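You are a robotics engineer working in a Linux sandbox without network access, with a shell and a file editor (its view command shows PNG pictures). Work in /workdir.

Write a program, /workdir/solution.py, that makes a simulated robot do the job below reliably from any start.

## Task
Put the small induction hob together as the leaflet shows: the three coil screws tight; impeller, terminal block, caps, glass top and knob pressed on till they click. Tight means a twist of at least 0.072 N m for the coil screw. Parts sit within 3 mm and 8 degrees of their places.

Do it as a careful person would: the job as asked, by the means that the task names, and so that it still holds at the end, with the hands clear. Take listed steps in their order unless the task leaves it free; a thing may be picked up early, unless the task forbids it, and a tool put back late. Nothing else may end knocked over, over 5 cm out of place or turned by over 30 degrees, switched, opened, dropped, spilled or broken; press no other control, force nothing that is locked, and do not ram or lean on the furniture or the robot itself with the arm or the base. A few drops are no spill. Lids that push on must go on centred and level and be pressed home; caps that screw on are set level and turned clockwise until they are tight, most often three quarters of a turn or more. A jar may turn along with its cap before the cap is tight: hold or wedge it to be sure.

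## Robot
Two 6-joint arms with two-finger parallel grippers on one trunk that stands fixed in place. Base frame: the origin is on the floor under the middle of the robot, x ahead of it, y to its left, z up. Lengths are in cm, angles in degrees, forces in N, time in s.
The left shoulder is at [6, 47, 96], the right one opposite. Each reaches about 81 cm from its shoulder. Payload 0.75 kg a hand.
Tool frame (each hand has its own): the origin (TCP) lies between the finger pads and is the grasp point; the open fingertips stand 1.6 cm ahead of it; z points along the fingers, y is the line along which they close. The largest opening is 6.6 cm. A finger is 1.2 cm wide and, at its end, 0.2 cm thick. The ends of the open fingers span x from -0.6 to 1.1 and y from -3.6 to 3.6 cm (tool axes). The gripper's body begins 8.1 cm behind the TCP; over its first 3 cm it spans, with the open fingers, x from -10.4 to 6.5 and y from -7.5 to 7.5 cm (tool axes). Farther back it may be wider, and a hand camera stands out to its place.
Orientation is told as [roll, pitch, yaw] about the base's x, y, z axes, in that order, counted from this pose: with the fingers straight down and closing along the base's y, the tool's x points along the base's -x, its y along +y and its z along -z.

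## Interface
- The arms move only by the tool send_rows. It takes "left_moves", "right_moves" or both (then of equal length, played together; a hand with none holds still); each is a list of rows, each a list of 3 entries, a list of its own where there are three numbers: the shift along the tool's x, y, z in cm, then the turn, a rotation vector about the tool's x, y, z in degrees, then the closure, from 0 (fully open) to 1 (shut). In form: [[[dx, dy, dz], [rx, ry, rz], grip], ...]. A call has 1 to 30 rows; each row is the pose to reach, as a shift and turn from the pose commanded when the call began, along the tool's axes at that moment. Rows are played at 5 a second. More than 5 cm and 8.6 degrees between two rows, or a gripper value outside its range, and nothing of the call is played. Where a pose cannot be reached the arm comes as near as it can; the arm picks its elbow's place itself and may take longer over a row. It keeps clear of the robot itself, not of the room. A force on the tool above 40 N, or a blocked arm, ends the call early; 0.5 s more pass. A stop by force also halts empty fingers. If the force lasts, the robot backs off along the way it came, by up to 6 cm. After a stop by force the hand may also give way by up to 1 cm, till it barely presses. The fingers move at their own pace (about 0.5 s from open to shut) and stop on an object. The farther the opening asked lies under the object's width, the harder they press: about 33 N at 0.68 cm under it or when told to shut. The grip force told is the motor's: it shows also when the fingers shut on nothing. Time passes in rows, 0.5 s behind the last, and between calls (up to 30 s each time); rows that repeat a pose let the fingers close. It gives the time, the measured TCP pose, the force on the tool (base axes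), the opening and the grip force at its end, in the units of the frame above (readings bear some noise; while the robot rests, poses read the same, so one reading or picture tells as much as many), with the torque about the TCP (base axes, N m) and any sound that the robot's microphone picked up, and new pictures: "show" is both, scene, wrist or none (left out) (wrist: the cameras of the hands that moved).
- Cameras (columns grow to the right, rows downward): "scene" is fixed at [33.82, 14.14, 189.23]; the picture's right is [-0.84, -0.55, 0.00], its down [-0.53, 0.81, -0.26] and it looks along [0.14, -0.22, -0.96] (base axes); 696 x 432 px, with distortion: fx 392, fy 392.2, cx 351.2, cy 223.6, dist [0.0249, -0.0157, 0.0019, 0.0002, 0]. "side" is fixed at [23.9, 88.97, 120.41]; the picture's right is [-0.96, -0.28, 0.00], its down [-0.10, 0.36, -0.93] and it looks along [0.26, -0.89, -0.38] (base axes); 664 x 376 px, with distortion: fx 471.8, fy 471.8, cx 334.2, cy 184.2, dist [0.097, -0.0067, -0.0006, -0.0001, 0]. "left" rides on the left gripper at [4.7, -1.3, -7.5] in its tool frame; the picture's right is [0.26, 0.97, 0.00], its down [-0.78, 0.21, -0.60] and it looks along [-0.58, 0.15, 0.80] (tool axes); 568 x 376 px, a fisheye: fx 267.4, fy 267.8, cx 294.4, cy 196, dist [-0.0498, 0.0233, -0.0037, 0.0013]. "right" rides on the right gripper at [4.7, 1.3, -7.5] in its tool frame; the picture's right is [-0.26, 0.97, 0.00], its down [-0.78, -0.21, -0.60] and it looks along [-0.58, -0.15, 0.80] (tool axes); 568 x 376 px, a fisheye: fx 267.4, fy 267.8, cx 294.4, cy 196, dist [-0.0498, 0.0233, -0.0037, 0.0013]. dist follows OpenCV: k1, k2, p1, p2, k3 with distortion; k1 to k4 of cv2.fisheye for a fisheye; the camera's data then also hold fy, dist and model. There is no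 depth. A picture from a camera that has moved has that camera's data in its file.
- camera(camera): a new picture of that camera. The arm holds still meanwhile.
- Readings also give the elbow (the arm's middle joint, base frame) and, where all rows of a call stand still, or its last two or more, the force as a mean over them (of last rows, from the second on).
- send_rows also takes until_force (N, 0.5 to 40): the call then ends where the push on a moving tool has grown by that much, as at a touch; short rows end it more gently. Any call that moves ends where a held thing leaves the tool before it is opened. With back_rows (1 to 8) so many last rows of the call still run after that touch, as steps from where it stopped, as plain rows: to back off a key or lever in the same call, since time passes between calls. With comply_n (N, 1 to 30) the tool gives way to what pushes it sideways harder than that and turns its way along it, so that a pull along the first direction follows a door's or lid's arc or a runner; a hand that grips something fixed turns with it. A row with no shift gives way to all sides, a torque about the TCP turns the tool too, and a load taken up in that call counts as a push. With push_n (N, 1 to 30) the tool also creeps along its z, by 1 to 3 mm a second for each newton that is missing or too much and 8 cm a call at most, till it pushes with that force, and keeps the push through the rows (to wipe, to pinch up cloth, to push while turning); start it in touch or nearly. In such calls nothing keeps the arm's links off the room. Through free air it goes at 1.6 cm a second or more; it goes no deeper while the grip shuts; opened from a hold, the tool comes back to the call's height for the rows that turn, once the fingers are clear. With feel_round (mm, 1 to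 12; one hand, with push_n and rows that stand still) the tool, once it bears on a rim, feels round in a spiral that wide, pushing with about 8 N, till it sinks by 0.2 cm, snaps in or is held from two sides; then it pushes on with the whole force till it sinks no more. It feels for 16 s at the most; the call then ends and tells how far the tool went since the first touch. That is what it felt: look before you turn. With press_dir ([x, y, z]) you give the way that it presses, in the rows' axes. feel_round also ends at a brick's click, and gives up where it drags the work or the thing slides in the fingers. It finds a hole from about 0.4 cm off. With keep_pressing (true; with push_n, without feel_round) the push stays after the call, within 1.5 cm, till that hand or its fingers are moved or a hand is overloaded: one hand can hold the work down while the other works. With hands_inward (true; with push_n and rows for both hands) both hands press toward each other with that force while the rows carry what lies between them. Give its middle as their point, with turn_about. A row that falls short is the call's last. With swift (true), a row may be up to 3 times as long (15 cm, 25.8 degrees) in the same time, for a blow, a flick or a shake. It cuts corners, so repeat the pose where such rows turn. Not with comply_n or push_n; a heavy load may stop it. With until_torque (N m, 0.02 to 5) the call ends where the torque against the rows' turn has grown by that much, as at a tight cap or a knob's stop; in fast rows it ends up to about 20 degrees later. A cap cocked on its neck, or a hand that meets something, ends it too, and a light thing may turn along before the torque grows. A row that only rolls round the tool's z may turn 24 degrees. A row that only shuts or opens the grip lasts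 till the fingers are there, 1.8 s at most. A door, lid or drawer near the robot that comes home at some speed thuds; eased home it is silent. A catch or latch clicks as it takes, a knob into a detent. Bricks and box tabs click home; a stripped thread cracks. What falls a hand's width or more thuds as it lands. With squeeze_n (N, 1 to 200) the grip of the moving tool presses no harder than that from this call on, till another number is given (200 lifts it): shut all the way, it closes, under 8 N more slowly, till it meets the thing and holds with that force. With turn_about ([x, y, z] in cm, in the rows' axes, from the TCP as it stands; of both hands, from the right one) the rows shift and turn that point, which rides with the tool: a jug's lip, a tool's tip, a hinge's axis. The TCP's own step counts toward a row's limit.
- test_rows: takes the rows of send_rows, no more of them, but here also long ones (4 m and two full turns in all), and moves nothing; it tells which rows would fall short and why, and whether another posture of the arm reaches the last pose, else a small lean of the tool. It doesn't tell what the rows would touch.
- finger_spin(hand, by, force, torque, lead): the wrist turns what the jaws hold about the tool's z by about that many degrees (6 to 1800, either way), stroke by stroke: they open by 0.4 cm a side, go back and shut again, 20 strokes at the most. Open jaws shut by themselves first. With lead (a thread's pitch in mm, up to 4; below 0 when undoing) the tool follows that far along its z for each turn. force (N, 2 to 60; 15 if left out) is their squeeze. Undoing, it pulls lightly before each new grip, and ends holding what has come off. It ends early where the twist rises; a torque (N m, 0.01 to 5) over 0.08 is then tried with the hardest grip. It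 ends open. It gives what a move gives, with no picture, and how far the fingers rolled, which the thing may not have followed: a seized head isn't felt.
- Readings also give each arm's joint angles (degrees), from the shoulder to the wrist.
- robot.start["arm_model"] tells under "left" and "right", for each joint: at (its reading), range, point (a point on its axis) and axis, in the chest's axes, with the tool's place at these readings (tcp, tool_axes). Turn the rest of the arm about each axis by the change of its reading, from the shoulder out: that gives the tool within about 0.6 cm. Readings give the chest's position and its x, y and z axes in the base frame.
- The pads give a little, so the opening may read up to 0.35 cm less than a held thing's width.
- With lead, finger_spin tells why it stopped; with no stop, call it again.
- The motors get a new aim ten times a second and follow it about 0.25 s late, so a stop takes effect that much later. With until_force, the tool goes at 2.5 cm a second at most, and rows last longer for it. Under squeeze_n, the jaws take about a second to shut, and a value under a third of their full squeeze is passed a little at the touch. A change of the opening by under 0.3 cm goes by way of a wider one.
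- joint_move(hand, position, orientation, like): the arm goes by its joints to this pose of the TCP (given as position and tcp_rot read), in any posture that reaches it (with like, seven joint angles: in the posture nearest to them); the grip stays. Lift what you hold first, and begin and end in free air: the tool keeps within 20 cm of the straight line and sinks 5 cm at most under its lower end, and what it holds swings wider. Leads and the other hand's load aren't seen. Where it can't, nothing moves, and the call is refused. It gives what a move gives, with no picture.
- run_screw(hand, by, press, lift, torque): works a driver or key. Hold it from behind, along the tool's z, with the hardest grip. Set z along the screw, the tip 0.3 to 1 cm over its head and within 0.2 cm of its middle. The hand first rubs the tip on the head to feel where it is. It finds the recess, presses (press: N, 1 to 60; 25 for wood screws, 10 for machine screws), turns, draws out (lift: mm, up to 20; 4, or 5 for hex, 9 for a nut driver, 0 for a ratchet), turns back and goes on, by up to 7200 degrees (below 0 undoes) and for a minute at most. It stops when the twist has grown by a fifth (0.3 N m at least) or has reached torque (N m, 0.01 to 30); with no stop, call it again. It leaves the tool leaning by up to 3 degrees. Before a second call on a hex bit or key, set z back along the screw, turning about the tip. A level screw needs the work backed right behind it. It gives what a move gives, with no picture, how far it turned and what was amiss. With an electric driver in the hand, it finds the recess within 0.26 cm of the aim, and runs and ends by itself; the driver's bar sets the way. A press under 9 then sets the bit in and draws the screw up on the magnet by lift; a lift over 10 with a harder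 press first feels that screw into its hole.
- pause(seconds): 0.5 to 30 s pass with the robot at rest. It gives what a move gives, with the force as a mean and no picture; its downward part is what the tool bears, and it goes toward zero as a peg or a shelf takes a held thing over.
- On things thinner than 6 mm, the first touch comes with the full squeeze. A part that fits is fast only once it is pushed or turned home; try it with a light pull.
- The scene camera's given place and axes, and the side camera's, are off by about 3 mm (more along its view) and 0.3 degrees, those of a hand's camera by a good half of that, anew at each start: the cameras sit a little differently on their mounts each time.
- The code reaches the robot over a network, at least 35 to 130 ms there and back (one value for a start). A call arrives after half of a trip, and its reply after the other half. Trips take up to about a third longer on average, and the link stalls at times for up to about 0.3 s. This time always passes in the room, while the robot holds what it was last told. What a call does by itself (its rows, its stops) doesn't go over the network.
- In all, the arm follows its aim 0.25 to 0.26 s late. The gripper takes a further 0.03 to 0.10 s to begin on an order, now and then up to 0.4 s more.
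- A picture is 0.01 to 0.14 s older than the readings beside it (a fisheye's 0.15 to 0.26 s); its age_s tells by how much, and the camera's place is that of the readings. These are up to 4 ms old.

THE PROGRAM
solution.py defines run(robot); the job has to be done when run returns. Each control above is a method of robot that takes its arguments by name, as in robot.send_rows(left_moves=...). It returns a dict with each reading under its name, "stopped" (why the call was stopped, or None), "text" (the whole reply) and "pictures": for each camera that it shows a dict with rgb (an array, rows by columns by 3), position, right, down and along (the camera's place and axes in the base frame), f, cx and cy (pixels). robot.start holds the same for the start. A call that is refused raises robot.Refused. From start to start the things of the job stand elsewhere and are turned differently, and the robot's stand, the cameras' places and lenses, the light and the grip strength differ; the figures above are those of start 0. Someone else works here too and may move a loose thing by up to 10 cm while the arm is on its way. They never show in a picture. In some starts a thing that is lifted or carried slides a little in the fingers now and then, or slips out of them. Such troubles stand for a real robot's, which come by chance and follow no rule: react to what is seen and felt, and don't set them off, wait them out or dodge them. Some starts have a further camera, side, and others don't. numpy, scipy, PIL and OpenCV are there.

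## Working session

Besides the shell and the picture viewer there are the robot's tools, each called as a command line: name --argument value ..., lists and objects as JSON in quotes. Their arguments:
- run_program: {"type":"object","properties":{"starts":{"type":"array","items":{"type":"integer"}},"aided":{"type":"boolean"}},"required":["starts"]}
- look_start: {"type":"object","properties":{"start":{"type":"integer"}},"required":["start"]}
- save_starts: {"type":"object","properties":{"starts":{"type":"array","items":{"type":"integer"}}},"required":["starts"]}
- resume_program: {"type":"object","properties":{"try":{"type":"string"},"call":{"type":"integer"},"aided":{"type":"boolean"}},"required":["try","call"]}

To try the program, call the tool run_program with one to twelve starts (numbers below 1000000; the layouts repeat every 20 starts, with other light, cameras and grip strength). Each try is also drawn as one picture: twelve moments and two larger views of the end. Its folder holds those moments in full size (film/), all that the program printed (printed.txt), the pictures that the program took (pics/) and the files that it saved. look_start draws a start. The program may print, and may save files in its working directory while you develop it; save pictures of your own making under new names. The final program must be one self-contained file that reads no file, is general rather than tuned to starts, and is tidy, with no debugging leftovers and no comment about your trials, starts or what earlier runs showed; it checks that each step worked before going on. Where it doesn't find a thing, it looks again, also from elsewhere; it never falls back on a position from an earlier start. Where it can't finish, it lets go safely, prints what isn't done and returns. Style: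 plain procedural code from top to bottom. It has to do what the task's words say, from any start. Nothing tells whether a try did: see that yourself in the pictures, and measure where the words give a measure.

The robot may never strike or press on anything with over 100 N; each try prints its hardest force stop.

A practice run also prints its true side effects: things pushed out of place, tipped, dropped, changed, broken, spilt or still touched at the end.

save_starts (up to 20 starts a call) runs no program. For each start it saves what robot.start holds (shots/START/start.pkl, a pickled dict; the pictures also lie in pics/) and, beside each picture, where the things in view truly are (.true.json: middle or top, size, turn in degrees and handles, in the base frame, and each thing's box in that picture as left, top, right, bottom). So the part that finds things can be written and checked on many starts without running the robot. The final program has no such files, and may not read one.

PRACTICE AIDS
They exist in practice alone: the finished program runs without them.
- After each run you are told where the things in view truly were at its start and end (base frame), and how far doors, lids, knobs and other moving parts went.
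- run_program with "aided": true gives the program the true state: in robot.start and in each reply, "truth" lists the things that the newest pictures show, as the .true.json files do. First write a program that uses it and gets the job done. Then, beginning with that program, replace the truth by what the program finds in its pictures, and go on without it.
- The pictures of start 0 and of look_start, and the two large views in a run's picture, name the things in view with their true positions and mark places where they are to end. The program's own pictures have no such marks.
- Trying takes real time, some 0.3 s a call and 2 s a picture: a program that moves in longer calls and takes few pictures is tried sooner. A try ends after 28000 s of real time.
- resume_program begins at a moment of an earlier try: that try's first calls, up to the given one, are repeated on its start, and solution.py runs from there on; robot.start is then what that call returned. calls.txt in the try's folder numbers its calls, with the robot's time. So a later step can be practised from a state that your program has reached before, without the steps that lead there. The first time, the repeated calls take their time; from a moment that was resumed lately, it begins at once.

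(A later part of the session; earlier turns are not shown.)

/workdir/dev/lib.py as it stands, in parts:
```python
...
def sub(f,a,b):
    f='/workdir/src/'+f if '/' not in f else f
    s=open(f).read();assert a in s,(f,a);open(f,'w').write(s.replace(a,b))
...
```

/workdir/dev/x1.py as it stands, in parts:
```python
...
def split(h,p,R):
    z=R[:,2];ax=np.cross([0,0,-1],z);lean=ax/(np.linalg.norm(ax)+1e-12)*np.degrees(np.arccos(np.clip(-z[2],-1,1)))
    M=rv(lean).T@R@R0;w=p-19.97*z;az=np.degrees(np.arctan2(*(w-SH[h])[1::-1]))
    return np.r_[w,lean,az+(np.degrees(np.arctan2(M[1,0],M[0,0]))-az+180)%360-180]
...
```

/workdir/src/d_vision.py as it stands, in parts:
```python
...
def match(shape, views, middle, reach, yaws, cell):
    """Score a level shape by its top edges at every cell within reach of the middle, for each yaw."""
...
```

View /tmp/a.png

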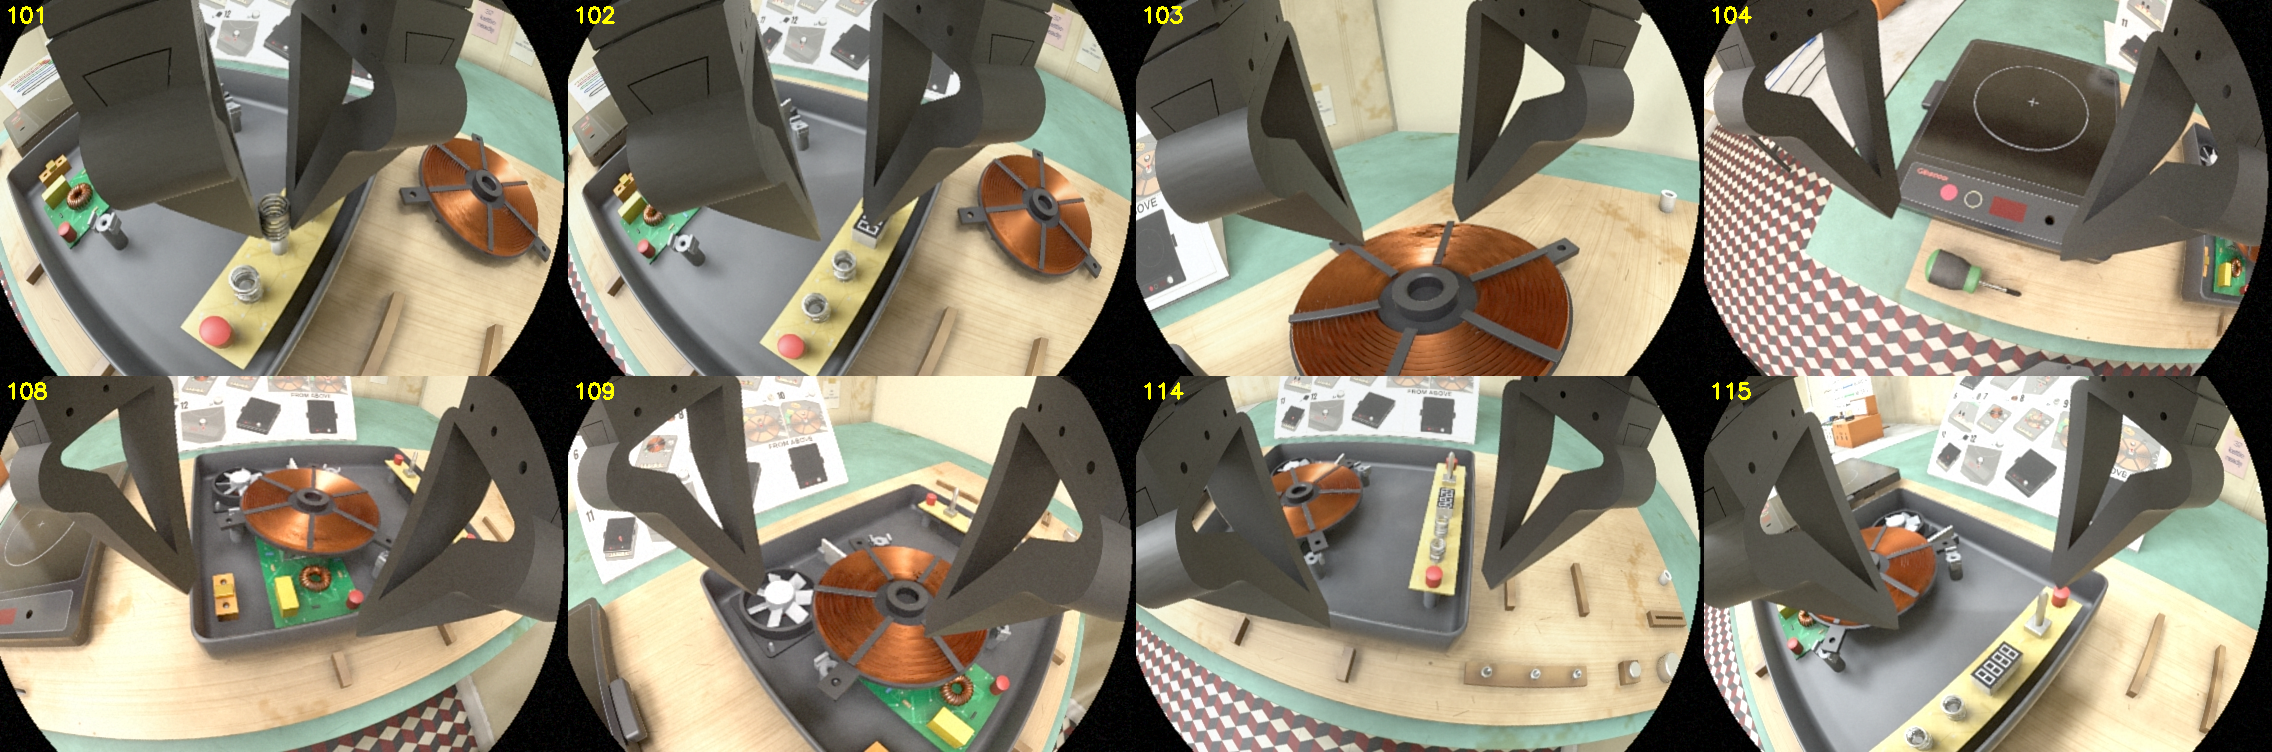

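```bash
cd /workdir && grep -B4 "left the tool" runs/*/notes.txt | grep -v "SETBACK\|soft\|at grasp" | cut -c1-170; ls runs | tr '\n' ' '
```

```text
runs/048_start22/notes.txt-1534 c962 v141 find sensor holder [0.86 0.58] [ 52.7 -43.44 75.16]
runs/048_start22/notes.txt-1534 c962 v141 find heat sensor [0.9 0.38] [ 40.69 -32.48 75.17]
runs/048_start22/notes.txt-1534 c962 v141 stations [ 56. 10. -179.] [ 56. 10. -179.] [54. 8. 90.] [54. -4. 90.] [54. -4. 90.]
runs/048_start22/notes.txt-1554 c965 v142 lying 0.86 [-0.03 0.04 0.11 0.32 -0.02 0.28]
runs/048_start22/notes.txt:1567 c975 v142 >> stopped in row 5 (left hand): the held thing left the tool; the commanded pose is now the measured one
--
runs/048_start23/notes.txt-1439 c906 v125 slide [ 57.38 6.34 -178.61] [ 57.11 6.02 -179.77] [-0.12 -0.54 0.09 -0.43 0.04 -0.38] [-0.78 4.7 -1.8 5.44]
runs/048_start23/notes.txt-1440 c907 v125 slide [ 57.28 8.51 -178.53] [ 57.05 8.32 -179.77] [-0.06 -0.42 0.1 -0.41 0.19 -0.4 ] [-0.96 4.58 -1.77 5.41]
runs/048_start23/notes.txt-1442 c908 v125 slide [ 56.84 9.95 -178.4 ] [ 56.51 9.85 -179.77] [-0.13 -0.33 0.09 -0.53 0.31 -0.38] [-2.14 3.71 -3.63 5.1 ]
runs/048_start23/notes.txt-1459 c916 v126 lying 0.87 [-0.04 0.05 0.11 0.31 0.02 0.07]
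runs/048_start23/notes.txt:1471 c926 v126 >> stopped in row 1 (left hand): the held thing left the tool; the commanded pose is now the measured one
--
runs/049_start15/notes.txt-1310 c858 v3 slide [ 56.16 9.92 -179.56] [ 56.1 9.55 179.68] [ 0.1 -0.28 0. -0.22 -0.22 -0.05] [-2.76 5.48 0.3 3.97]
runs/049_start15/notes.txt-1325 c866 v4 lying 0.79 [-0. 0.02 0.09 0.31 -0.01 0.12]
runs/049_start15/notes.txt-1343 c880 v4 lowered 0.63 [-0.15 -0.03 -0.03] [-4.3 1.9 8.5]
runs/049_start15/notes.txt-1348 c882 v4 regrip 12 [-0.3 0.11 -0.12] [ 1.4 -0.6 6. ] 3.29
runs/049_start15/notes.txt:1351 c886 v4 >> stopped in row 6 (left hand): the held thing left the tool; the commanded pose is now the measured one
runs/049_start15/notes.txt-1373 c896 v5 lying 0.78 [ 0.43 1.49 0.2 0.15 -0.19 1.31]
runs/049_start15/notes.txt-1387 c906 v5 STATE t19 23:48:15 cpu 4
runs/049_start15/notes.txt-1393 c908 v6 lying 0.76 [-0.02 0.02 0.08 0.31 0.01 0. ]
runs/049_start15/notes.txt-1413 c925 v6 lowered 0.79 [-0.06 -0.09 0.08] [-5.3 1.3 6.6]
runs/049_start15/notes.txt-1418 c927 v6 regrip 12 [-0.24 0.19 -0.13] [ 3.5 -0.4 3.8] 3.35
runs/049_start15/notes.txt:1420 c931 v6 >> stopped in row 7 (left hand): the held thing left the tool; the commanded pose is now the measured one
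runs/049_start15/notes.txt-1442 c941 v7 lying 0.76 [ 0.45 1.56 0.19 0.08 0.32 -2.35]
--
runs/049_start15/notes.txt-1513 c989 v11 slide [53.65 7.1 90.32] [53.58 7.07 89.68] [ 0.09 0.08 -0.03 -0.21 0.09 -0.04] [-3.74 4.13 -0.07 3.52]
runs/049_start15/notes.txt-1529 c997 v12 lying 0.79 [0.06 0.02 0.08 0.28 0.02 0.03]
runs/049_start15/notes.txt-1548 c1013 v12 lowered 0.88 [-0.01 -0.01 0.15] [-5.3 1.3 9.4]
runs/049_start15/notes.txt-1553 c1015 v12 regrip 12 [-0.3 0.12 -0.12] [2. 0.1 3.8] 3.35
runs/049_start15/notes.txt:1556 c1019 v12 >> stopped in row 7 (left hand): the held thing left the tool; the commanded pose is now the measured one
runs/049_start15/notes.txt-1578 c1029 v13 lying 0.77 [ 0.59 1.09 0.16 0.2 -0.02 0.08]
--
runs/057_start32/notes.txt-1122 c716 v105 refit coil 0.77 [-0.02 -0.07 0.02 0. -0. 0.01]
runs/057_start32/notes.txt-1129 c723 v105 closed [0.18 0.03 0.04] 2.96
runs/057_start32/notes.txt:1131 c725 v105 >> stopped in row 7 (right hand): the held thing left the tool; the commanded pose is now the measured one
--
runs/059_start37/notes.txt-2268 c1482 v163 STATE t22 05:22:03 cpu 104
runs/059_start37/notes.txt-2268 c1482 v163 ---- heat sensor right 30 3.68
runs/059_start37/notes.txt-2274 c1484 v164 refit heat sensor 0.81 [-0. 0.04 0. 0. -0. 0. ]
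runs/059_start37/notes.txt:2280 c1491 v164 >> stopped in row 2 (right hand): the held thing left the tool; the commanded pose is now the measured one
--
runs/059_start41/notes.txt-2594 c1772 v197 slide [ 43.99 27.61 -36.64] [ 44.2 27.73 -34.99] [-0.08 0.37 -0.06] [ 0.13 -1.32] -2.01
runs/059_start41/notes.txt-2607 c1780 v199 confirm base 0.71 [-0.04 -0.27 0. 0.05 0.21 0.61]
runs/059_start41/notes.txt-2607 c1780 v199 STATE before 05:26:37 cpu 122
runs/059_start41/notes.txt-2615 c1783 v201 confirm glass top 0.65 [0.45 0.38 0.35 0.01 0.25 1.73]
runs/059_start41/notes.txt:2620 c1787 v201 >> stopped in row 10 (left hand): the held thing left the tool; the commanded pose is now the measured one
--
runs/059_start44/notes.txt-1500 c1055 v126 confirm base 0.83 [-0.04 0.01 0.04 -0. -0.02 0.02]
runs/059_start44/notes.txt-1524 c1065 v127 lying 0.82 [-0.37 0.33 0.07 -0.03 -0.07 0.42]
runs/059_start44/notes.txt-1524 c1065 v127 STATE t19 05:09:21 cpu 92
runs/059_start44/notes.txt-1528 c1067 v128 lying 0.84 [-0.01 0.02 0.08 0.08 -0.02 0.02]
runs/059_start44/notes.txt:1535 c1074 v128 >> stopped in row 7 (left hand): the held thing left the tool; the commanded pose is now the measured one
--
runs/059_start46/notes.txt-1080 c740 v103 refit coil 0.8 [-0. -0. 0.03 -0. -0. 0.07]
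runs/059_start46/notes.txt-1087 c747 v103 closed [ 0. -0.05 -0.1 ] 2.96
runs/059_start46/notes.txt:1093 c751 v103 >> stopped in row 9 (right hand): the held thing left the tool; the commanded pose is now the measured one
002_start5 003_start17 004_start17 005_start17 005_start3 006_start17 007_start17 008_start17 009_start17 010_start17 011_start17 012_start17 013_start17 014_start17 016_start0 016_start1 016_start10 016_start18 016_start2 016_start33 017_start17 018_start18 019_start18 020_start18 021_start18 022_start18 023_start18 024_start18 025_start18 026_start18 027_start18 028_start18 029_start18 030_start18 031_start1 031_start11 031_start12 031_start17 031_start2 031_start3 031_start4 031_start5 031_start6 031_start7 031_start8 031_start9 032_start18 033_start18 034_start18 035_start18 036_start18 037_start18 038_start18 039_start1 039_start10 039_start3 039_start6 040_start1 040_start10 040_start13 040_start14 040_start7 041_start13 042_start1 042_start10 043_start13 043_start15 043_start16 043_start19 044_start15 045_start19 046_start19 047_start19 047_start6 048_start15 048_start16 048_start19 048_start20 048_start21 048_start22 048_start23 048_start24 048_start25 048_start6 049_start15 050_start15 051_start15 052_start15 053_start15 054_start15 055_start15 056_start15 057_start26 057_start27 057_start28 057_start29 057_start30 057_start31 057_start32 057_start34 057_start35 057_start36 058_start26 058_start30 058_start34 059_start37 059_start38 059_start39 059_start40 059_start41 059_start42 059_start43 059_start44 059_start45 059_start46 060_start43 061_start43 062_start43 063_start43 064_start43 
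```

```bash
cd /workdir && grep -n "STATE t1[5-9]\|SETBACK" runs/059_start45/notes.txt | cut -c1-220; tail -42 runs/059_start45/notes.txt | cut -c1-260; cat dev/calls.py; python - <<'E'
import re,collections,glob,numpy as np
np.set_printoptions(suppress=True,precision=2)
D=collections.defaultdict(list)
for f in sorted(glob.glob('/workdir/runs/0[45][0-9]_*/notes.txt')):
    for l in open(f):
        m=re.search(r'find ([a-z ]+) \[(.*?)\]',l)
        if m and len(m.group(2).split())>1: D[m.group(1)].append(list(map(float,m.group(2).split()))[-2:])
for n,d in D.items():
    d=np.array(d);print(n,len(d),np.percentile(d[:,0],[0,3,10,25,50]),np.percentile(d[:,1],[50,90,100]))
E
```

```text
150:554 c369 v51 SETBACK the air baffle does not go in 
205:755 c524 v72 SETBACK the air baffle does not go in 
436:1466 c1040 v132 SETBACK the fingers landed on the coil 
480:1640 c1158 v152 STATE t15 05:06:16 cpu 138
496:1684 c1192 v156 STATE t16 05:07:05 cpu 139
543:1826 c1292 v166 STATE t17 05:10:57 cpu 144
559:1870 c1326 v170 STATE t18 05:11:32 cpu 145
620:2122 c1485 v184 SETBACK the screwdriver has shifted in the hand 
660:2342 c1619 v204 STATE t19 05:19:18 cpu 162
756:2755 c1888 v225 SETBACK stopped in row 6 (left hand): the force on the tool passed its limit at 40 N (the readings are from after the stop); the commanded pose is now the measured one 
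767:2839 c1932 v238 SETBACK stopped in row 1 (left hand): the force on the tool passed its limit at 40 N (the readings are from after the stop); the commanded pose is now the measured one 
778:2924 c1976 v251 SETBACK stopped in row 1 (left hand): the force on the tool passed its limit at 42 N (the readings are from after the stop); the commanded pose is now the measured one 
789:3010 c2020 v264 SETBACK stopped in row 1 (left hand): the force on the tool passed its limit at 40 N (the readings are from after the stop); the commanded pose is now the measured one 
800:3094 c2064 v277 SETBACK stopped in row 1 (left hand): the force on the tool passed its limit at 40 N (the readings are from after the stop); the commanded pose is now the measured one 
2813 c1924 v237 find base [0.75 0.54] [53.74 8.55 75.22] [53.74 8.55 75.22]
2813 c1924 v237 find screwdriver [0.6 0.42] [41.94 31.23 75.21] [43.06 28.68 75.21]
2813 c1924 v237 find knob [0.94 0.46] [ 40.75 -38.81 75.21] [ 40.88 -32.65 75.21]
2813 c1924 v237 find sensor holder [0.94 0.59] [ 52.76 -43.32 75.21] [ 40.78 -32.35 75.21]
2813 c1924 v237 find heat sensor [0.98 0.43] [ 40.79 -32.34 75.31] [42.97 27.94 75.31]
2813 c1924 v237 stations [54. 9. 91.] [ 57. -7. -180.] [ 57. -7. -180.]
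2832 c1927 v238 lying 0.84 [-0. 0.14 0.07 0.2 0.02 -0.03]
2838 c1932 v238 >> stopped in row 1 (left hand): the force on the tool passed its limit at 40 N (the readings are from after the stop); the commanded pose is now the measured one
2839 c1932 v238 SETBACK stopped in row 1 (left hand): the force on the tool passed its limit at 40 N (the readings are from after the stop); the commanded pose is now the measured one 
2899 c1968 v250 board [ 0. 0.01 -0. 0. 0. -0. ]
2899 c1968 v250 find glass top [0.91 0.71] [59.19 37.18 75.24] [59.19 37.18 75.24]
2899 c1968 v250 find base [0.75 0.54] [53.73 8.55 75.23] [53.73 8.55 75.23]
2899 c1968 v250 find screwdriver [0.72 0.45] [41.93 31.22 75.21] [ 38.66 -42.46 75.21]
2899 c1968 v250 find knob [0.94 0.47] [ 40.78 -38.8 75.2 ] [ 40.99 -32.64 75.21]
2899 c1968 v250 find sensor holder [0.96 0.6 ] [ 52.76 -43.3 75.21] [ 40.78 -32.31 75.21]
2899 c1968 v250 find heat sensor [0.99 0.46] [ 40.79 -32.32 75.31] [40.88 31.1 75.31]
2899 c1968 v250 stations [54. 9. 91.] [ 57. -7. -180.] [ 57. -7. -180.]
2918 c1971 v251 lying 0.83 [ 0.01 0.11 0.08 0.22 0.02 -0.01]
2923 c1976 v251 >> stopped in row 1 (left hand): the force on the tool passed its limit at 42 N (the readings are from after the stop); the commanded pose is now the measured one
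2924 c1976 v251 SETBACK stopped in row 1 (left hand): the force on the tool passed its limit at 42 N (the readings are from after the stop); the commanded pose is now the measured one 
2984 c2012 v263 board [-0. 0.01 -0. 0. 0. -0. ]
2984 c2012 v263 find glass top [0.91 0.71] [59.43 37.21 75.23] [59.43 37.2 75.23]
2984 c2012 v263 find base [0.75 0.55] [53.72 8.55 75.22] [53.72 8.54 75.22]
2984 c2012 v263 find screwdriver [0.75 0.42] [41.92 31.24 75.21] [ 38.66 -42.57 75.21]
2984 c2012 v263 find knob [0.96 0.47] [ 40.74 -38.78 75.21] [ 41.04 -32.63 75.21]
2984 c2012 v263 find sensor holder [0.94 0.59] [ 52.76 -43.3 75.21] [ 40.78 -32.3 75.21]
2984 c2012 v263 find heat sensor [0.97 0.44] [ 40.79 -32.31 75.31] [47.34 24.68 75.31]
2984 c2012 v263 stations [54. 9. 91.] [ 57. -7. -180.] [ 57. -7. -180.]
3003 c2015 v264 lying 0.84 [ 0.02 0.15 0.08 0.22 -0.01 0.1 ]
3009 c2020 v264 >> stopped in row 1 (left hand): the force on the tool passed its limit at 40 N (the readings are from after the stop); the commanded pose is now the measured one
3010 c2020 v264 SETBACK stopped in row 1 (left hand): the force on the tool passed its limit at 40 N (the readings are from after the stop); the commanded pose is now the measured one 
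3068 c2055 v276 board [ 0.01 -0.02 -0. -0. 0. 0. ]
3068 c2055 v276 find glass top [0.9 0.7] [59.73 37.27 75.23] [59.74 37.26 75.23]
3068 c2055 v276 find base [0.75 0.54] [53.73 8.54 75.22] [53.73 8.54 75.22]
3068 c2055 v276 find screwdriver [0.74 0.43] [41.95 31.22 75.21] [ 38.69 -42.38 75.21]
3068 c2055 v276 find knob [0.97 0.47] [ 40.75 -38.81 75.21] [ 41.02 -32.67 75.21]
3068 c2055 v276 find sensor holder [0.94 0.6 ] [ 52.79 -43.33 75.21] [ 40.8 -32.34 75.21]
3068 c2055 v276 find heat sensor [0.98 0.47] [ 40.8 -32.34 75.31] [47.43 24.68 75.31]
3068 c2055 v276 stations [54. 9. 91.] [ 57. -7. -180.] [ 57. -7. -180.]
3087 c2058 v277 lying 0.83 [ 0.05 0.14 0.07 0.21 -0.01 0.09]
3094 c2064 v277 >> stopped in row 1 (left hand): the force on the tool passed its limit at 40 N (the readings are from after the stop); the commanded pose is now the measured one
3094 c2064 v277 SETBACK stopped in row 1 (left hand): the force on the tool passed its limit at 40 N (the readings are from after the stop); the commanded pose is now the measured one 
# calls.py RUN a b hand : readings call by call
exec(open('/workdir/dev/show.py').read())
recorded(sys.argv[1]);get(len(VW)-1);a=arms[sys.argv[4]]
for c in range(int(sys.argv[2]),int(sys.argv[3])+1):
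    d=L[c];take_readings(d);aim=true_pose(a,d['aim'][a.name])
    print(c,d['call'][:4],round(d['time']),'tip',tip_of(a.pose)-(0,0,level()),'miss',tip_of(a.pose)-tip_of(aim),'z',a.pose[:3,2],'F',a.force,'T',d.get(a.name+'_wrist_torque'),a.gap)
print(a.q)
glass top 217 [0.54 0.66 0.74 0.77 0.8 ] [0.71 0.74 0.76]
base 217 [0.46 0.51 0.59 0.63 0.67] [0.56 0.61 0.63]
coil 159 [0.21 0.22 0.26 0.68 0.7 ] [0.56 0.63 0.66]
power module 87 [0.69 0.7  0.71 0.72 0.74] [0.6  0.66 0.68]
key strip 93 [0.73 0.74 0.77 0.78 0.79] [0.71 0.73 0.75]
fan frame 83 [0.7  0.73 0.75 0.76 0.78] [0.77 0.9  0.91]
screwdriver 178 [0.43 0.57 0.6  0.62 0.65] [0.44 0.46 0.58]
knob 181 [0.75 0.77 0.8  0.82 0.83] [0.45 0.5  0.55]
impeller 87 [0.57 0.78 0.84 0.86 0.88] [0.5  0.54 0.56]
terminal block 54 [0.43 0.52 0.59 0.61 0.65] [0.6  0.63 0.65]
air baffle 85 [0.88 0.89 0.89 0.9  0.91] [0.69 0.81 0.82]
sensor holder 174 [0.71 0.78 0.81 0.84 0.86] [0.59 0.61 0.63]
heat sensor 178 [0.81 0.82 0.83 0.85 0.9 ] [0.41 0.45 0.5 ]
cap 97 [0.5  0.65 0.73 0.78 0.81] [0.23 0.28 0.52]
spring 100 [0.41 0.49 0.57 0.62 0.65] [0.43 0.47 0.54]
screw 136 [0.34 0.44 0.55 0.59 0.64] [0.35 0.5  0.55]
```

```bash
cd /workdir && sed -n 560,622p runs/059_start45/notes.txt | grep -v "slide\|confirm\|swing" | cut -c1-130;  sed -n 660,756p runs/059_start45/notes.txt | grep -v "slide\|confirm\|swing\|lowered" | cut -c1-130 | tail -22; python dev/calls.py 059:45 1878 1890 left; python dev/calls.py 059:45 1927 1934 left; python dev/show.py 059:45 3 0 1 224n 225n 226n 229n 238 238n
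```

```text
1944 c1372 v175 lying 0.85 [-0. 0.05 0.08 0.21 -0.01 0.21]
1962 c1386 v175 lowered 1.25 [-0.03 -0.04 0.04] [-4.2 1.3 8. ]
1973 c1394 v176 driver 0.72 [-0.43 -0.05 7.6 ] [-0.24 0.06 0.41] 3.3
1980 c1402 v176 lowered 2.12 [ 0.17 -0.06 0.06] [-0.4 -0.3 6.4]
1991 c1410 v177 driver 0.81 [-0.07 -0.02 7.57] [-0.24 0.05 0.37] 3.27
2002 c1414 v178 driver 0.71 [-0.1 -0.06 7.6 ] [-0.27 0.03 0.41] 3.27
2007 c1420 v178 lowered 2.81 [ 0.07 -0.05 0.15] [ 3.5 -2.4 8.1]
2007 c1420 v178 touch 4.85 [ 0.07 -0.05 0.15] [ 3.5 -2.4 8.1]
2012 c1421 v178 rolled False False 149.07 [-0.1 0.1 4.57] [-4.5 3.9 1.1]
2020 c1425 v179 driver 0.67 [-0.11 0. 7.6 ] [-0.27 0.04 0.4 ] 3.27
2027 c1434 v179 lowered 3.4 [ 0.02 -0.06 -0.14] [-1.6 1. 7.3]
2027 c1434 v179 touch 4.66 [ 0.02 -0.06 -0.14] [-1.6 1. 7.3]
2032 c1435 v179 rolled False False 149.05 [-0.11 0.02 4.49] [-4.7 3.1 3.8]
2040 c1439 v180 driver 0.7 [-0.12 -0.01 7.6 ] [-0.27 0.03 0.4 ] 3.27
2046 c1446 v180 lowered 3.79 [ 0.01 0.06 -0.07] [-7.5 5.9 5.6]
2046 c1446 v180 touch 4.58 [ 0.01 0.06 -0.07] [-7.5 5.9 5.6]
2050 c1447 v180 rolled False False 149.33 [-0.05 0. 4.44] [0.2 1.5 6.2]
2058 c1451 v181 driver 0.69 [-0.11 -0.02 7.6 ] [-0.25 0.03 0.4 ] 3.27
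2064 c1458 v181 lowered 2.43 [ 0.06 -0.14 -0.08] [-0.1 0.6 7.7]
2064 c1458 v181 touch 4.51 [ 0.06 -0.14 -0.08] [-0.1 0.6 7.7]
2071 c1459 v181 rolled False False 149.69 [-0.06 0.04 4.36] [ 1.3 -0.8 6.7]
2078 c1463 v182 driver 0.73 [-0.12 0.01 7.57] [-0.25 0.03 0.38] 3.27
2085 c1470 v182 lowered 2.58 [ 0.01 0.03 -0.05] [-4.7 4.2 6.8]
2085 c1470 v182 touch 4.46 [ 0.01 0.03 -0.05] [-4.7 4.2 6.8]
2090 c1471 v182 rolled False False 149.26 [-0.04 0.01 4.3 ] [ 2.9 -1.3 8.9]
2097 c1475 v183 driver 0.73 [-1.22 0.01 7.83] [-0.62 0.05 0.66] 3.27
2122 c1485 v184 lying 0.86 [ 0.36 0.89 0.12 0.01 0.25 -1.77]
2122 c1485 v184 SETBACK the screwdriver has shifted in the hand 
2179 c1520 v196 board [ 0.02 0.03 0. -0. -0. -0.02]
2179 c1520 v196 find glass top [0.91 0.71] [59.14 37.19 75.24] [59.14 37.19 75.24]
2509 c1729 v212 rolled False False 149.49 [-0.16 0. 4.14] [ 2.7 -0.7 8.7]
2517 c1733 v213 driver 0.7 [0.01 0.01 7.23] [-0.24 0.02 0.03] 3.23
2522 c1739 v213 touch 4.31 [-0.01 0.09 -0.03] [-11.3 6.6 8.3]
2527 c1740 v213 rolled False False 149.82 [-0.03 0. 4.19] [-6.3 3. 5.7]
2534 c1744 v214 driver 0.69 [-0.07 -0.03 7.17] [-0.21 0.02 -0.03] 3.23
2538 c1749 v214 touch 4.46 [ 0.01 -0.01 0.15] [ 1.6 -0.3 7.1]
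2538 c1750 v214 >> stopped in row 15 (left hand): the torque grew by the amount asked; the commanded pose is now the measured one
2542 c1750 v214 rolled False True 38.01 [ 0.02 -0.16 4.18] [ 1.8 -1.6 2.4]
2549 c1755 v215 driver 0.69 [-0.07 -0.05 7.17] [-0.21 0.01 -0.03] 3.23
2554 c1761 v215 touch 4.35 [ 0.04 0.05 -0.06] [ 1.8 -0.9 6.1]
2554 c1762 v215 >> stopped in row 27 (left hand): the torque grew by the amount asked; the commanded pose is now the measured one
2560 c1762 v215 rolled True True -37.88 [ 0.05 -0.07 4.26] [-3.5 1.6 0.3]
2567 c1767 v216 driver 0.68 [-0.13 -0.01 7.22] [-0.22 0.02 0.03] 3.23
2592 c1777 v217 lying 0.87 [ 0.51 0.52 0.1 0.11 0.23 -1.62]
2592 c1777 v217 STATE t20 05:23:27 cpu 165
2667 c1823 v222 lying 0.87 [ 0.02 -0.01 0.06 0.2 0.05 -0.18]
2697 c1846 v223 driver 0.43 [ 1.18 -0.09 8.06] [ 1.05 -0.04 0.86] 3.33
2719 c1867 v224 driver 0.59 [ 0.13 -0.15 8.47] [ 1.13 -0.04 1.34] 3.33
2730 c1871 v225 driver 0.45 [ 0.55 -0.15 8.47] [ 0.66 -0.08 1.27] 3.33
2742 c1884 v225 touch 3.1 [-0.1 0.08 -1.6 ] [-5.9 6. -0.9]
2753 c1888 v225 >> stopped in row 6 (left hand): the force on the tool passed its limit at 40 N (the readings are from after the s
2755 c1888 v225 SETBACK stopped in row 6 (left hand): the force on the tool passed its limit at 40 N (the readings are from after 
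1878 send 2737 tip [46.61  7.18 11.55] miss [ 0.08 -0.13 -0.07] z [ 0.01 -0.   -1.  ] F [ 1.7 -1.   1.2] T [0.07, 0.17, 0.05] 3.33
1879 send 2737 tip [46.53  7.24 11.38] miss [-0.   -0.06  0.08] z [ 0.01 -0.   -1.  ] F [-1.2  1.   0. ] T [-0.06, -0.04, -0.01] 3.33
1880 send 2738 tip [46.44  7.34 10.87] miss [-0.1   0.04 -0.25] z [-0.    0.01 -1.  ] F [-8.5  7.7 -2.3] T [-0.1, -0.11, -0.02] 3.33
1881 send 2739 tip [46.54  7.25 10.74] miss [-0.02 -0.03  0.11] z [ 0.    0.01 -1.  ] F [-6.   5.3  0.1] T [0.03, 0.1, 0.03] 3.33
1882 send 2740 tip [46.61  7.2  10.59] miss [ 0.05 -0.07  0.1 ] z [ 0.01  0.   -1.  ] F [-3.3  2.4 -0.6] T [0.02, 0.07, 0.01] 3.33
1883 send 2741 tip [46.45  7.33 10.15] miss [-0.12  0.06 -0.18] z [-0.    0.01 -1.  ] F [-7.9  8.2 -1. ] T [-0.1, -0.1, -0.02] 3.33
1884 send 2742 tip [46.52  7.31  9.92] miss [-0.07  0.06  0.02] z [-0.    0.01 -1.  ] F [-5.9  6.  -0.9] T [0.07, 0.11, 0.01] 3.33
1885 send 2746 tip [42.81 22.35 16.58] miss [  2.94 -14.25   8.86] z [-0.01 -0.35 -0.94] F [ 7.5 -2.8 -1.5] T [0.07, 0.11, -0.1] 3.33
1886 send 2751 tip [39.95 36.67  7.76] miss [0.09 0.07 0.03] z [-0.01 -0.64 -0.77] F [1.2 0.1 1.7] T [-0.04, 0.1, -0.13] 3.33
1887 send 2753 tip [40.33 36.21  7.28] miss [ 0.46 -0.39  1.55] z [ 0.01 -0.66 -0.75] F [-8.1  1.2 30.4] T [-0.02, 0.74, -0.17] 3.33
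1888 send 2755 tip [41.06 36.65  7.07] miss [ 1.16 -2.37  5.36] z [ 0.03 -0.66 -0.75] F [4.3 1.6 1.6] T [0.06, -0.13, -0.04] 3.46
1889 join 2756 tip [41.05 36.61  7.07] miss [-0.01 -0.04 -0.  ] z [ 0.03 -0.66 -0.75] F [-0.1 -1.2  0.6] T [-0.23, 0.0, 0.01] 3.43
1890 send 2756 tip [41.05 36.62  7.07] miss [-0.01 -0.03 -0.  ] z [ 0.03 -0.66 -0.75] F [-0.52 -0.95  1.16] T [-0.23, 0.0, 0.03] 3.43
[  7.32  20.28 121.18 -55.97  55.71 132.54]
1927 send 2832 tip [41.98 31.23  6.03] miss [ 0.04 -0.    0.03] z [ 0.09 -0.24 -0.97] F [-0.07  0.03  2.05] T [-0.02, 0.1, -0.04] 4.79
1928 send 2836 tip [42.36 30.25  3.62] miss [ 0.09 -0.12  0.1 ] z [-0.23  0.59 -0.77] F [-4.7  3.2  1.9] T [0.04, 0.15, 0.07] 4.79
1929 send 2836 tip [42.34 30.29  3.02] miss [ 0.06 -0.07  0.1 ] z [-0.23  0.6  -0.77] F [-3.9  1.   3.4] T [0.03, 0.0, 0.03] 4.79
1930 send 2837 tip [42.37 30.3   2.93] miss [ 0.09 -0.07  0.82] z [-0.22  0.6  -0.77] F [-5.4  1.9 15.7] T [0.25, -0.13, 0.1] 4.75
1931 send 2838 tip [42.46 30.27  2.84] miss [ 0.19 -0.1   1.62] z [-0.22  0.61 -0.76] F [-13.1   5.   30.7] T [0.57, -0.32, 0.17] 4.69
1932 send 2839 tip [42.35 30.22  2.88] miss [ 0.08 -0.15  2.36] z [-0.21  0.62 -0.76] F [-1.6  1.5  3.6] T [0.1, -0.09, -0.05] 4.69
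1933 join 2840 tip [42.37 30.23  2.87] miss [ 0.02  0.01 -0.01] z [-0.21  0.62 -0.76] F [-1.4  1.3  6.1] T [0.25, -0.05, 0.01] 4.62
1934 send 2841 tip [42.45 30.21  2.87] miss [ 0.1  -0.   -0.01] z [-0.21  0.61 -0.76] F [-0.95  0.77  5.74] T [0.24, -0.06, 0.05] 4.79
[ -34.97   47.16   77.99   18.66   89.15 -157.89]
```

View /tmp/a.png

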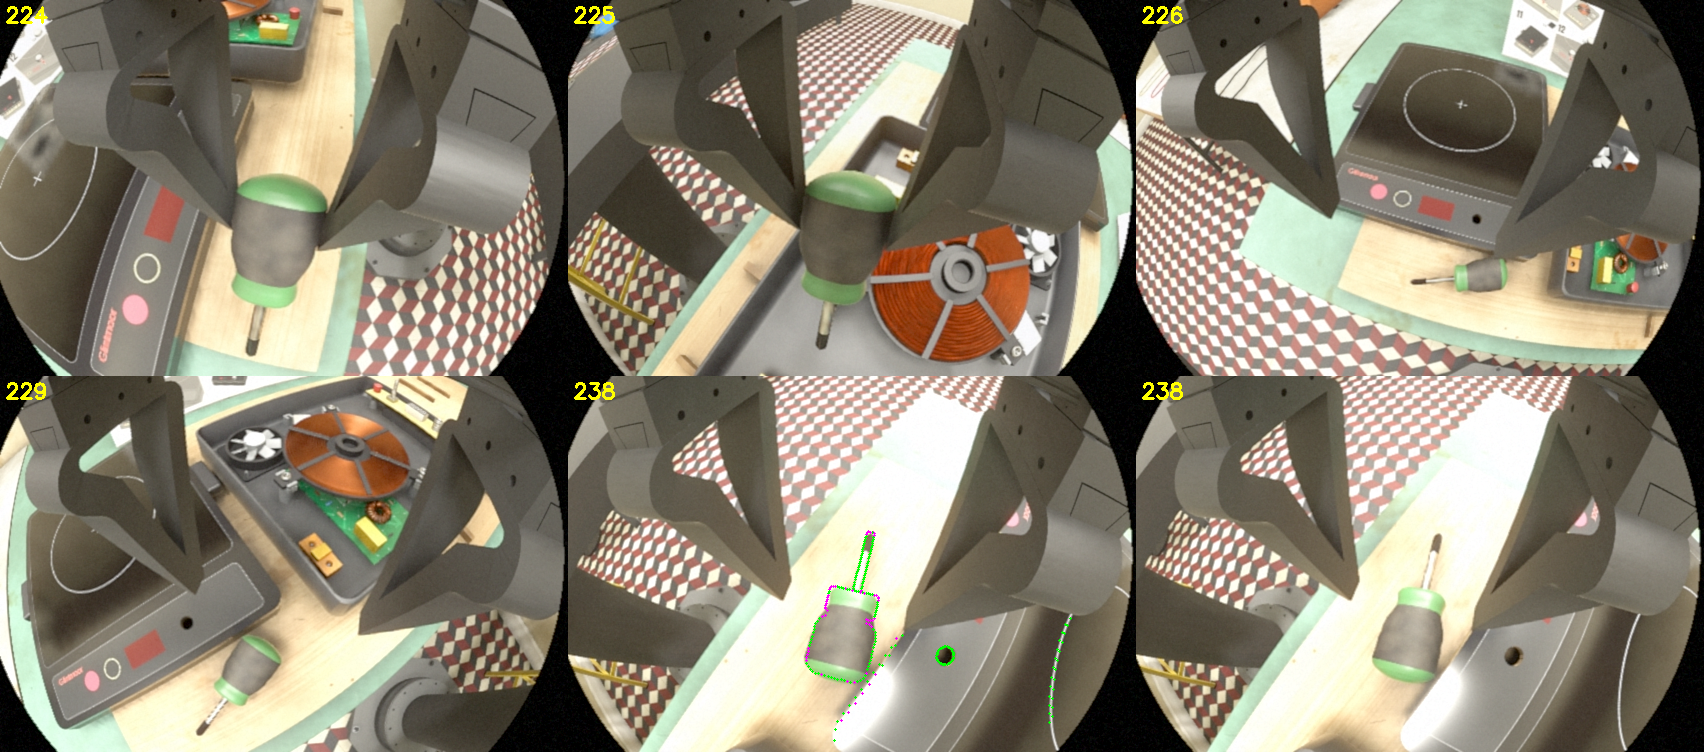

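```bash
cd /workdir && python - <<'E'
import re,collections,glob,numpy as np
np.set_printoptions(suppress=True,precision=2,linewidth=200)
for f in sorted(glob.glob('/workdir/runs/05[789]_*/notes.txt')):
    D=[]
    for l in open(f):
        if re.match(r'\d+ c\d+ v\d+ driver',l): D.append(list(map(float,re.sub(r'[\[\]]',' ',l).split()[4:])))
    if D:
        D=np.array(D);print(f[14:25],len(D),'sup',np.percentile(D[:,0],[0,10,50]),'bx',np.percentile(D[:,4],[0,50,100]),'bz',np.percentile(D[:,6],[0,50,100]),'tipx',np.percentile(D[:,1],[0,100]))
E
sed -n '/2667 c1823/,/2742 c1884/p' runs/059_start45/notes.txt; python dev/calls.py 059:45 1824 1846 left; python dev/show.py 059:45 4 260 2 176n 223n 224n 225n
```

```text
057_start27 91 sup [0.66 0.69 0.74] bx [-0.87 -0.28 -0.11] bz [-0.33  0.32  0.76] tipx [-3.29  0.49]
057_start29 37 sup [0.68 0.73 0.77] bx [-0.35 -0.29 -0.2 ] bz [0.21 0.42 0.56] tipx [-0.66 -0.01]
057_start31 16 sup [0.62 0.64 0.68] bx [-0.34 -0.32 -0.24] bz [0.25 0.34 0.4 ] tipx [-0.48  0.15]
057_start32 39 sup [0.7  0.72 0.75] bx [-0.49 -0.33 -0.22] bz [-1.06  0.3   0.54] tipx [-0.57  0.23]
057_start35 35 sup [0.65 0.69 0.72] bx [-0.31 -0.25 -0.07] bz [-0.1   0.41  0.59] tipx [-0.88  0.03]
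057_start36 34 sup [0.68 0.7  0.73] bx [-0.34 -0.28 -0.2 ] bz [0.31 0.39 0.49] tipx [-0.42 -0.05]
059_start37 34 sup [0.62 0.65 0.71] bx [-0.36 -0.31 -0.25] bz [0.16 0.38 0.52] tipx [-0.49 -0.1 ]
059_start38 35 sup [0.62 0.64 0.69] bx [-0.43 -0.31 -0.18] bz [-0.35  0.02  0.52] tipx [-0.65  0.09]
059_start39 33 sup [0.7  0.71 0.74] bx [-0.38 -0.31 -0.27] bz [0.29 0.42 0.54] tipx [-0.46 -0.1 ]
059_start40 36 sup [0.68 0.7  0.76] bx [-0.61 -0.35 -0.03] bz [-0.97  0.4   0.63] tipx [-0.78  0.29]
059_start41 37 sup [0.63 0.67 0.7 ] bx [-0.37 -0.27 -0.19] bz [-0.98  0.1   0.65] tipx [-0.9   0.01]
059_start42 35 sup [0.66 0.69 0.73] bx [-0.35 -0.27 -0.19] bz [-0.7   0.19  0.46] tipx [-0.43  0.13]
059_start43 33 sup [0.58 0.65 0.69] bx [-0.36 -0.3  -0.25] bz [0.23 0.36 0.56] tipx [-0.38  0.1 ]
059_start44 34 sup [0.67 0.7  0.72] bx [-0.52 -0.33 -0.28] bz [-0.65  0.27  0.48] tipx [-0.41  0.25]
059_start45 28 sup [0.43 0.65 0.72] bx [-0.62 -0.24  1.13] bz [-0.03  0.43  1.34] tipx [-1.22  1.18]
2667 c1823 v222 lying 0.87 [ 0.02 -0.01 0.06 0.2 0.05 -0.18]
2686 c1838 v222 lowered 0.6 [-0.04 -0.17 -0.5 ] [-3. 0. 7.]
2691 c1840 v222 swing [-0.15 -0.12 -0.17] [ 4.9 -2.4 1.1]
2692 c1841 v222 swing [-0.11 -0.23 -0.21] [-5.2 -0.5 6.1]
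2692 c1842 v222 swing [-0.1 -0.24 -0.23] [-5.3 -1.9 4.5]
2697 c1846 v223 driver 0.43 [ 1.18 -0.09 8.06] [ 1.05 -0.04 0.86] 3.33
2708 c1859 v223 lowered 1.49 [ 0.01 -0.05 -0.97] [-4.6 1.6 7.1]
2713 c1861 v223 swing [-0.42 0.01 -0.42] [-4.8 1.5 0.3]
2714 c1862 v223 swing [-0.15 -0. -0.47] [-3. 1.8 0.5]
2714 c1863 v223 swing [ 0.11 -0.06 -0.49] [-3.5 1.4 -0.1]
2719 c1867 v224 driver 0.59 [ 0.13 -0.15 8.47] [ 1.13 -0.04 1.34] 3.33
2730 c1871 v225 driver 0.45 [ 0.55 -0.15 8.47] [ 0.66 -0.08 1.27] 3.33
2730 c1871 v225 confirm base 0.74 [ 0.03 0.01 -0.08 0.03 0.09 -0.22]
2742 c1884 v225 lowered -0.5 [-0.1 0.08 -1.6 ] [-5.9 6. -0.9]
1824 send 2670 tip [40.44 39.73  3.54] miss [0.06 0.08 0.02] z [-0.03 -0.64 -0.77] F [-3.3 -1.4  2.7] T [-0.11, 0.1, -0.15] 4.79
1825 send 2671 tip [40.36 39.69  2.81] miss [-0.02  0.05 -0.11] z [-0.03 -0.64 -0.77] F [-4.5 -1.3  2. ] T [0.08, -0.03, -0.01] 4.79
1826 send 2672 tip [40.36 39.71  2.16] miss [-0.02  0.06  0.04] z [-0.03 -0.64 -0.77] F [-2.9 -0.4  1.3] T [-0.09, 0.08, -0.11] 4.79
1827 send 2672 tip [40.42 39.71  1.26] miss [0.04 0.07 0.03] z [-0.03 -0.64 -0.77] F [-2.  -0.4  1.4] T [-0.08, 0.1, -0.07] 4.79
1828 send 2673 tip [40.37 39.68  0.56] miss [-0.    0.04  0.03] z [-0.03 -0.64 -0.76] F [-5.1  0.4  3.4] T [-0.03, 0.0, -0.03] 4.75
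1829 send 2674 tip [40.42 39.69  0.51] miss [ 0.04  0.04 -0.02] z [-0.03 -0.64 -0.76] F [-3.58  0.19  3.51] T [-0.08, 0.1, -0.11] 3.37
1830 send 2676 tip [40.49 39.71  7.46] miss [ 0.11  0.07 -0.06] z [-0.03 -0.64 -0.77] F [ 0.4 -0.1 -5.2] T [0.08, -0.06, 0.11] 3.37
1831 send 2680 tip [40.37 38.63  8.02] miss [ 0.03 -0.07 -0.12] z [ 0.02  0.66 -0.75] F [-4.4  1.8 -0.3] T [-0.16, -0.05, 0.01] 3.4
1832 send 2681 tip [40.41 38.52  7.72] miss [ 0.02 -0.19 -0.06] z [ 0.03  0.66 -0.75] F [-0.1  0.3  0.2] T [0.09, 0.12, 0.07] 3.4
1833 send 2682 tip [40.32 38.61  7.39] miss [-0.06 -0.08 -0.08] z [ 0.02  0.67 -0.75] F [-2.9  1.   1.2] T [-0.12, 0.0, 0.03] 3.4
1834 send 2682 tip [40.22 38.69  7.06] miss [-0.17  0.   -0.09] z [ 0.02  0.67 -0.74] F [-2.4  1.7  1.8] T [0.06, 0.09, 0.1] 3.4
1835 send 2683 tip [40.3  38.65  6.76] miss [-0.09 -0.03 -0.05] z [ 0.02  0.67 -0.74] F [-1.6  2.1  1.8] T [0.05, 0.1, 0.1] 3.4
1836 send 2684 tip [40.28 38.66  6.4 ] miss [-0.12 -0.02 -0.12] z [ 0.02  0.67 -0.74] F [-3.8  1.6  0.8] T [0.11, 0.08, 0.1] 3.4
1837 send 2685 tip [40.33 38.61  6.23] miss [-0.08 -0.06  0.08] z [ 0.02  0.67 -0.74] F [-3.5  0.4  4.7] T [0.22, 0.17, 0.12] 3.4
1838 send 2686 tip [40.36 38.52  6.13] miss [-0.04 -0.15  0.16] z [ 0.02  0.67 -0.74] F [-3.  0.  7.] T [0.25, 0.11, 0.14] 3.4
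1839 send 2687 tip [40.35 38.39  6.05] miss [-0.01 -0.12 -0.08] z [ 0.03  0.67 -0.74] F [-1.1 -0.1  2.6] T [0.19, 0.01, 0.01] 3.43
1840 send 2691 tip [40.15 37.79  5.55] miss [-0.12 -0.14 -0.17] z [-0.  0. -1.] F [ 4.9 -2.4  1.1] T [0.21, 0.14, -0.03] 3.37
1841 send 2692 tip [40.19 37.72  5.51] miss [-0.22 -0.33 -0.21] z [-0.01 -0.   -1.  ] F [-5.2 -0.5  6.1] T [0.13, 0.0, -0.01] 3.37
1842 send 2692 tip [40.21 37.72  5.49] miss [-0.31 -0.55 -0.23] z [-0.01 -0.01 -1.  ] F [-5.3 -1.9  4.5] T [0.1, -0.05, 0.07] 3.37
1843 send 2693 tip [40.21 37.72  5.5 ] miss [-0.   -0.    0.01] z [-0.01 -0.01 -1.  ] F [-0.8  0.2  0. ] T [0.16, -0.12, -0.04] 3.37
1844 send 2694 tip [40.21 37.72  5.5 ] miss [-0.01 -0.    0.01] z [-0.01 -0.01 -1.  ] F [ 0.41  0.28 -0.22] T [0.01, 0.06, 0.03] 3.33
1845 send 2696 tip [40.24 37.78  6.98] miss [ 0.03  0.06 -0.01] z [-0.01 -0.01 -1.  ] F [ 0.3  0.  -4.3] T [-0.1, -0.16, 0.05] 3.33
1846 send 2697 tip [40.26 37.77  7.  ] miss [0.05 0.04 0.01] z [-0.01 -0.01 -1.  ] F [ 0.11 -0.09 -4.85] T [-0.11, -0.17, 0.02] 3.33
[-14.05  14.04 117.38  -3.73  48.21  77.43]
```

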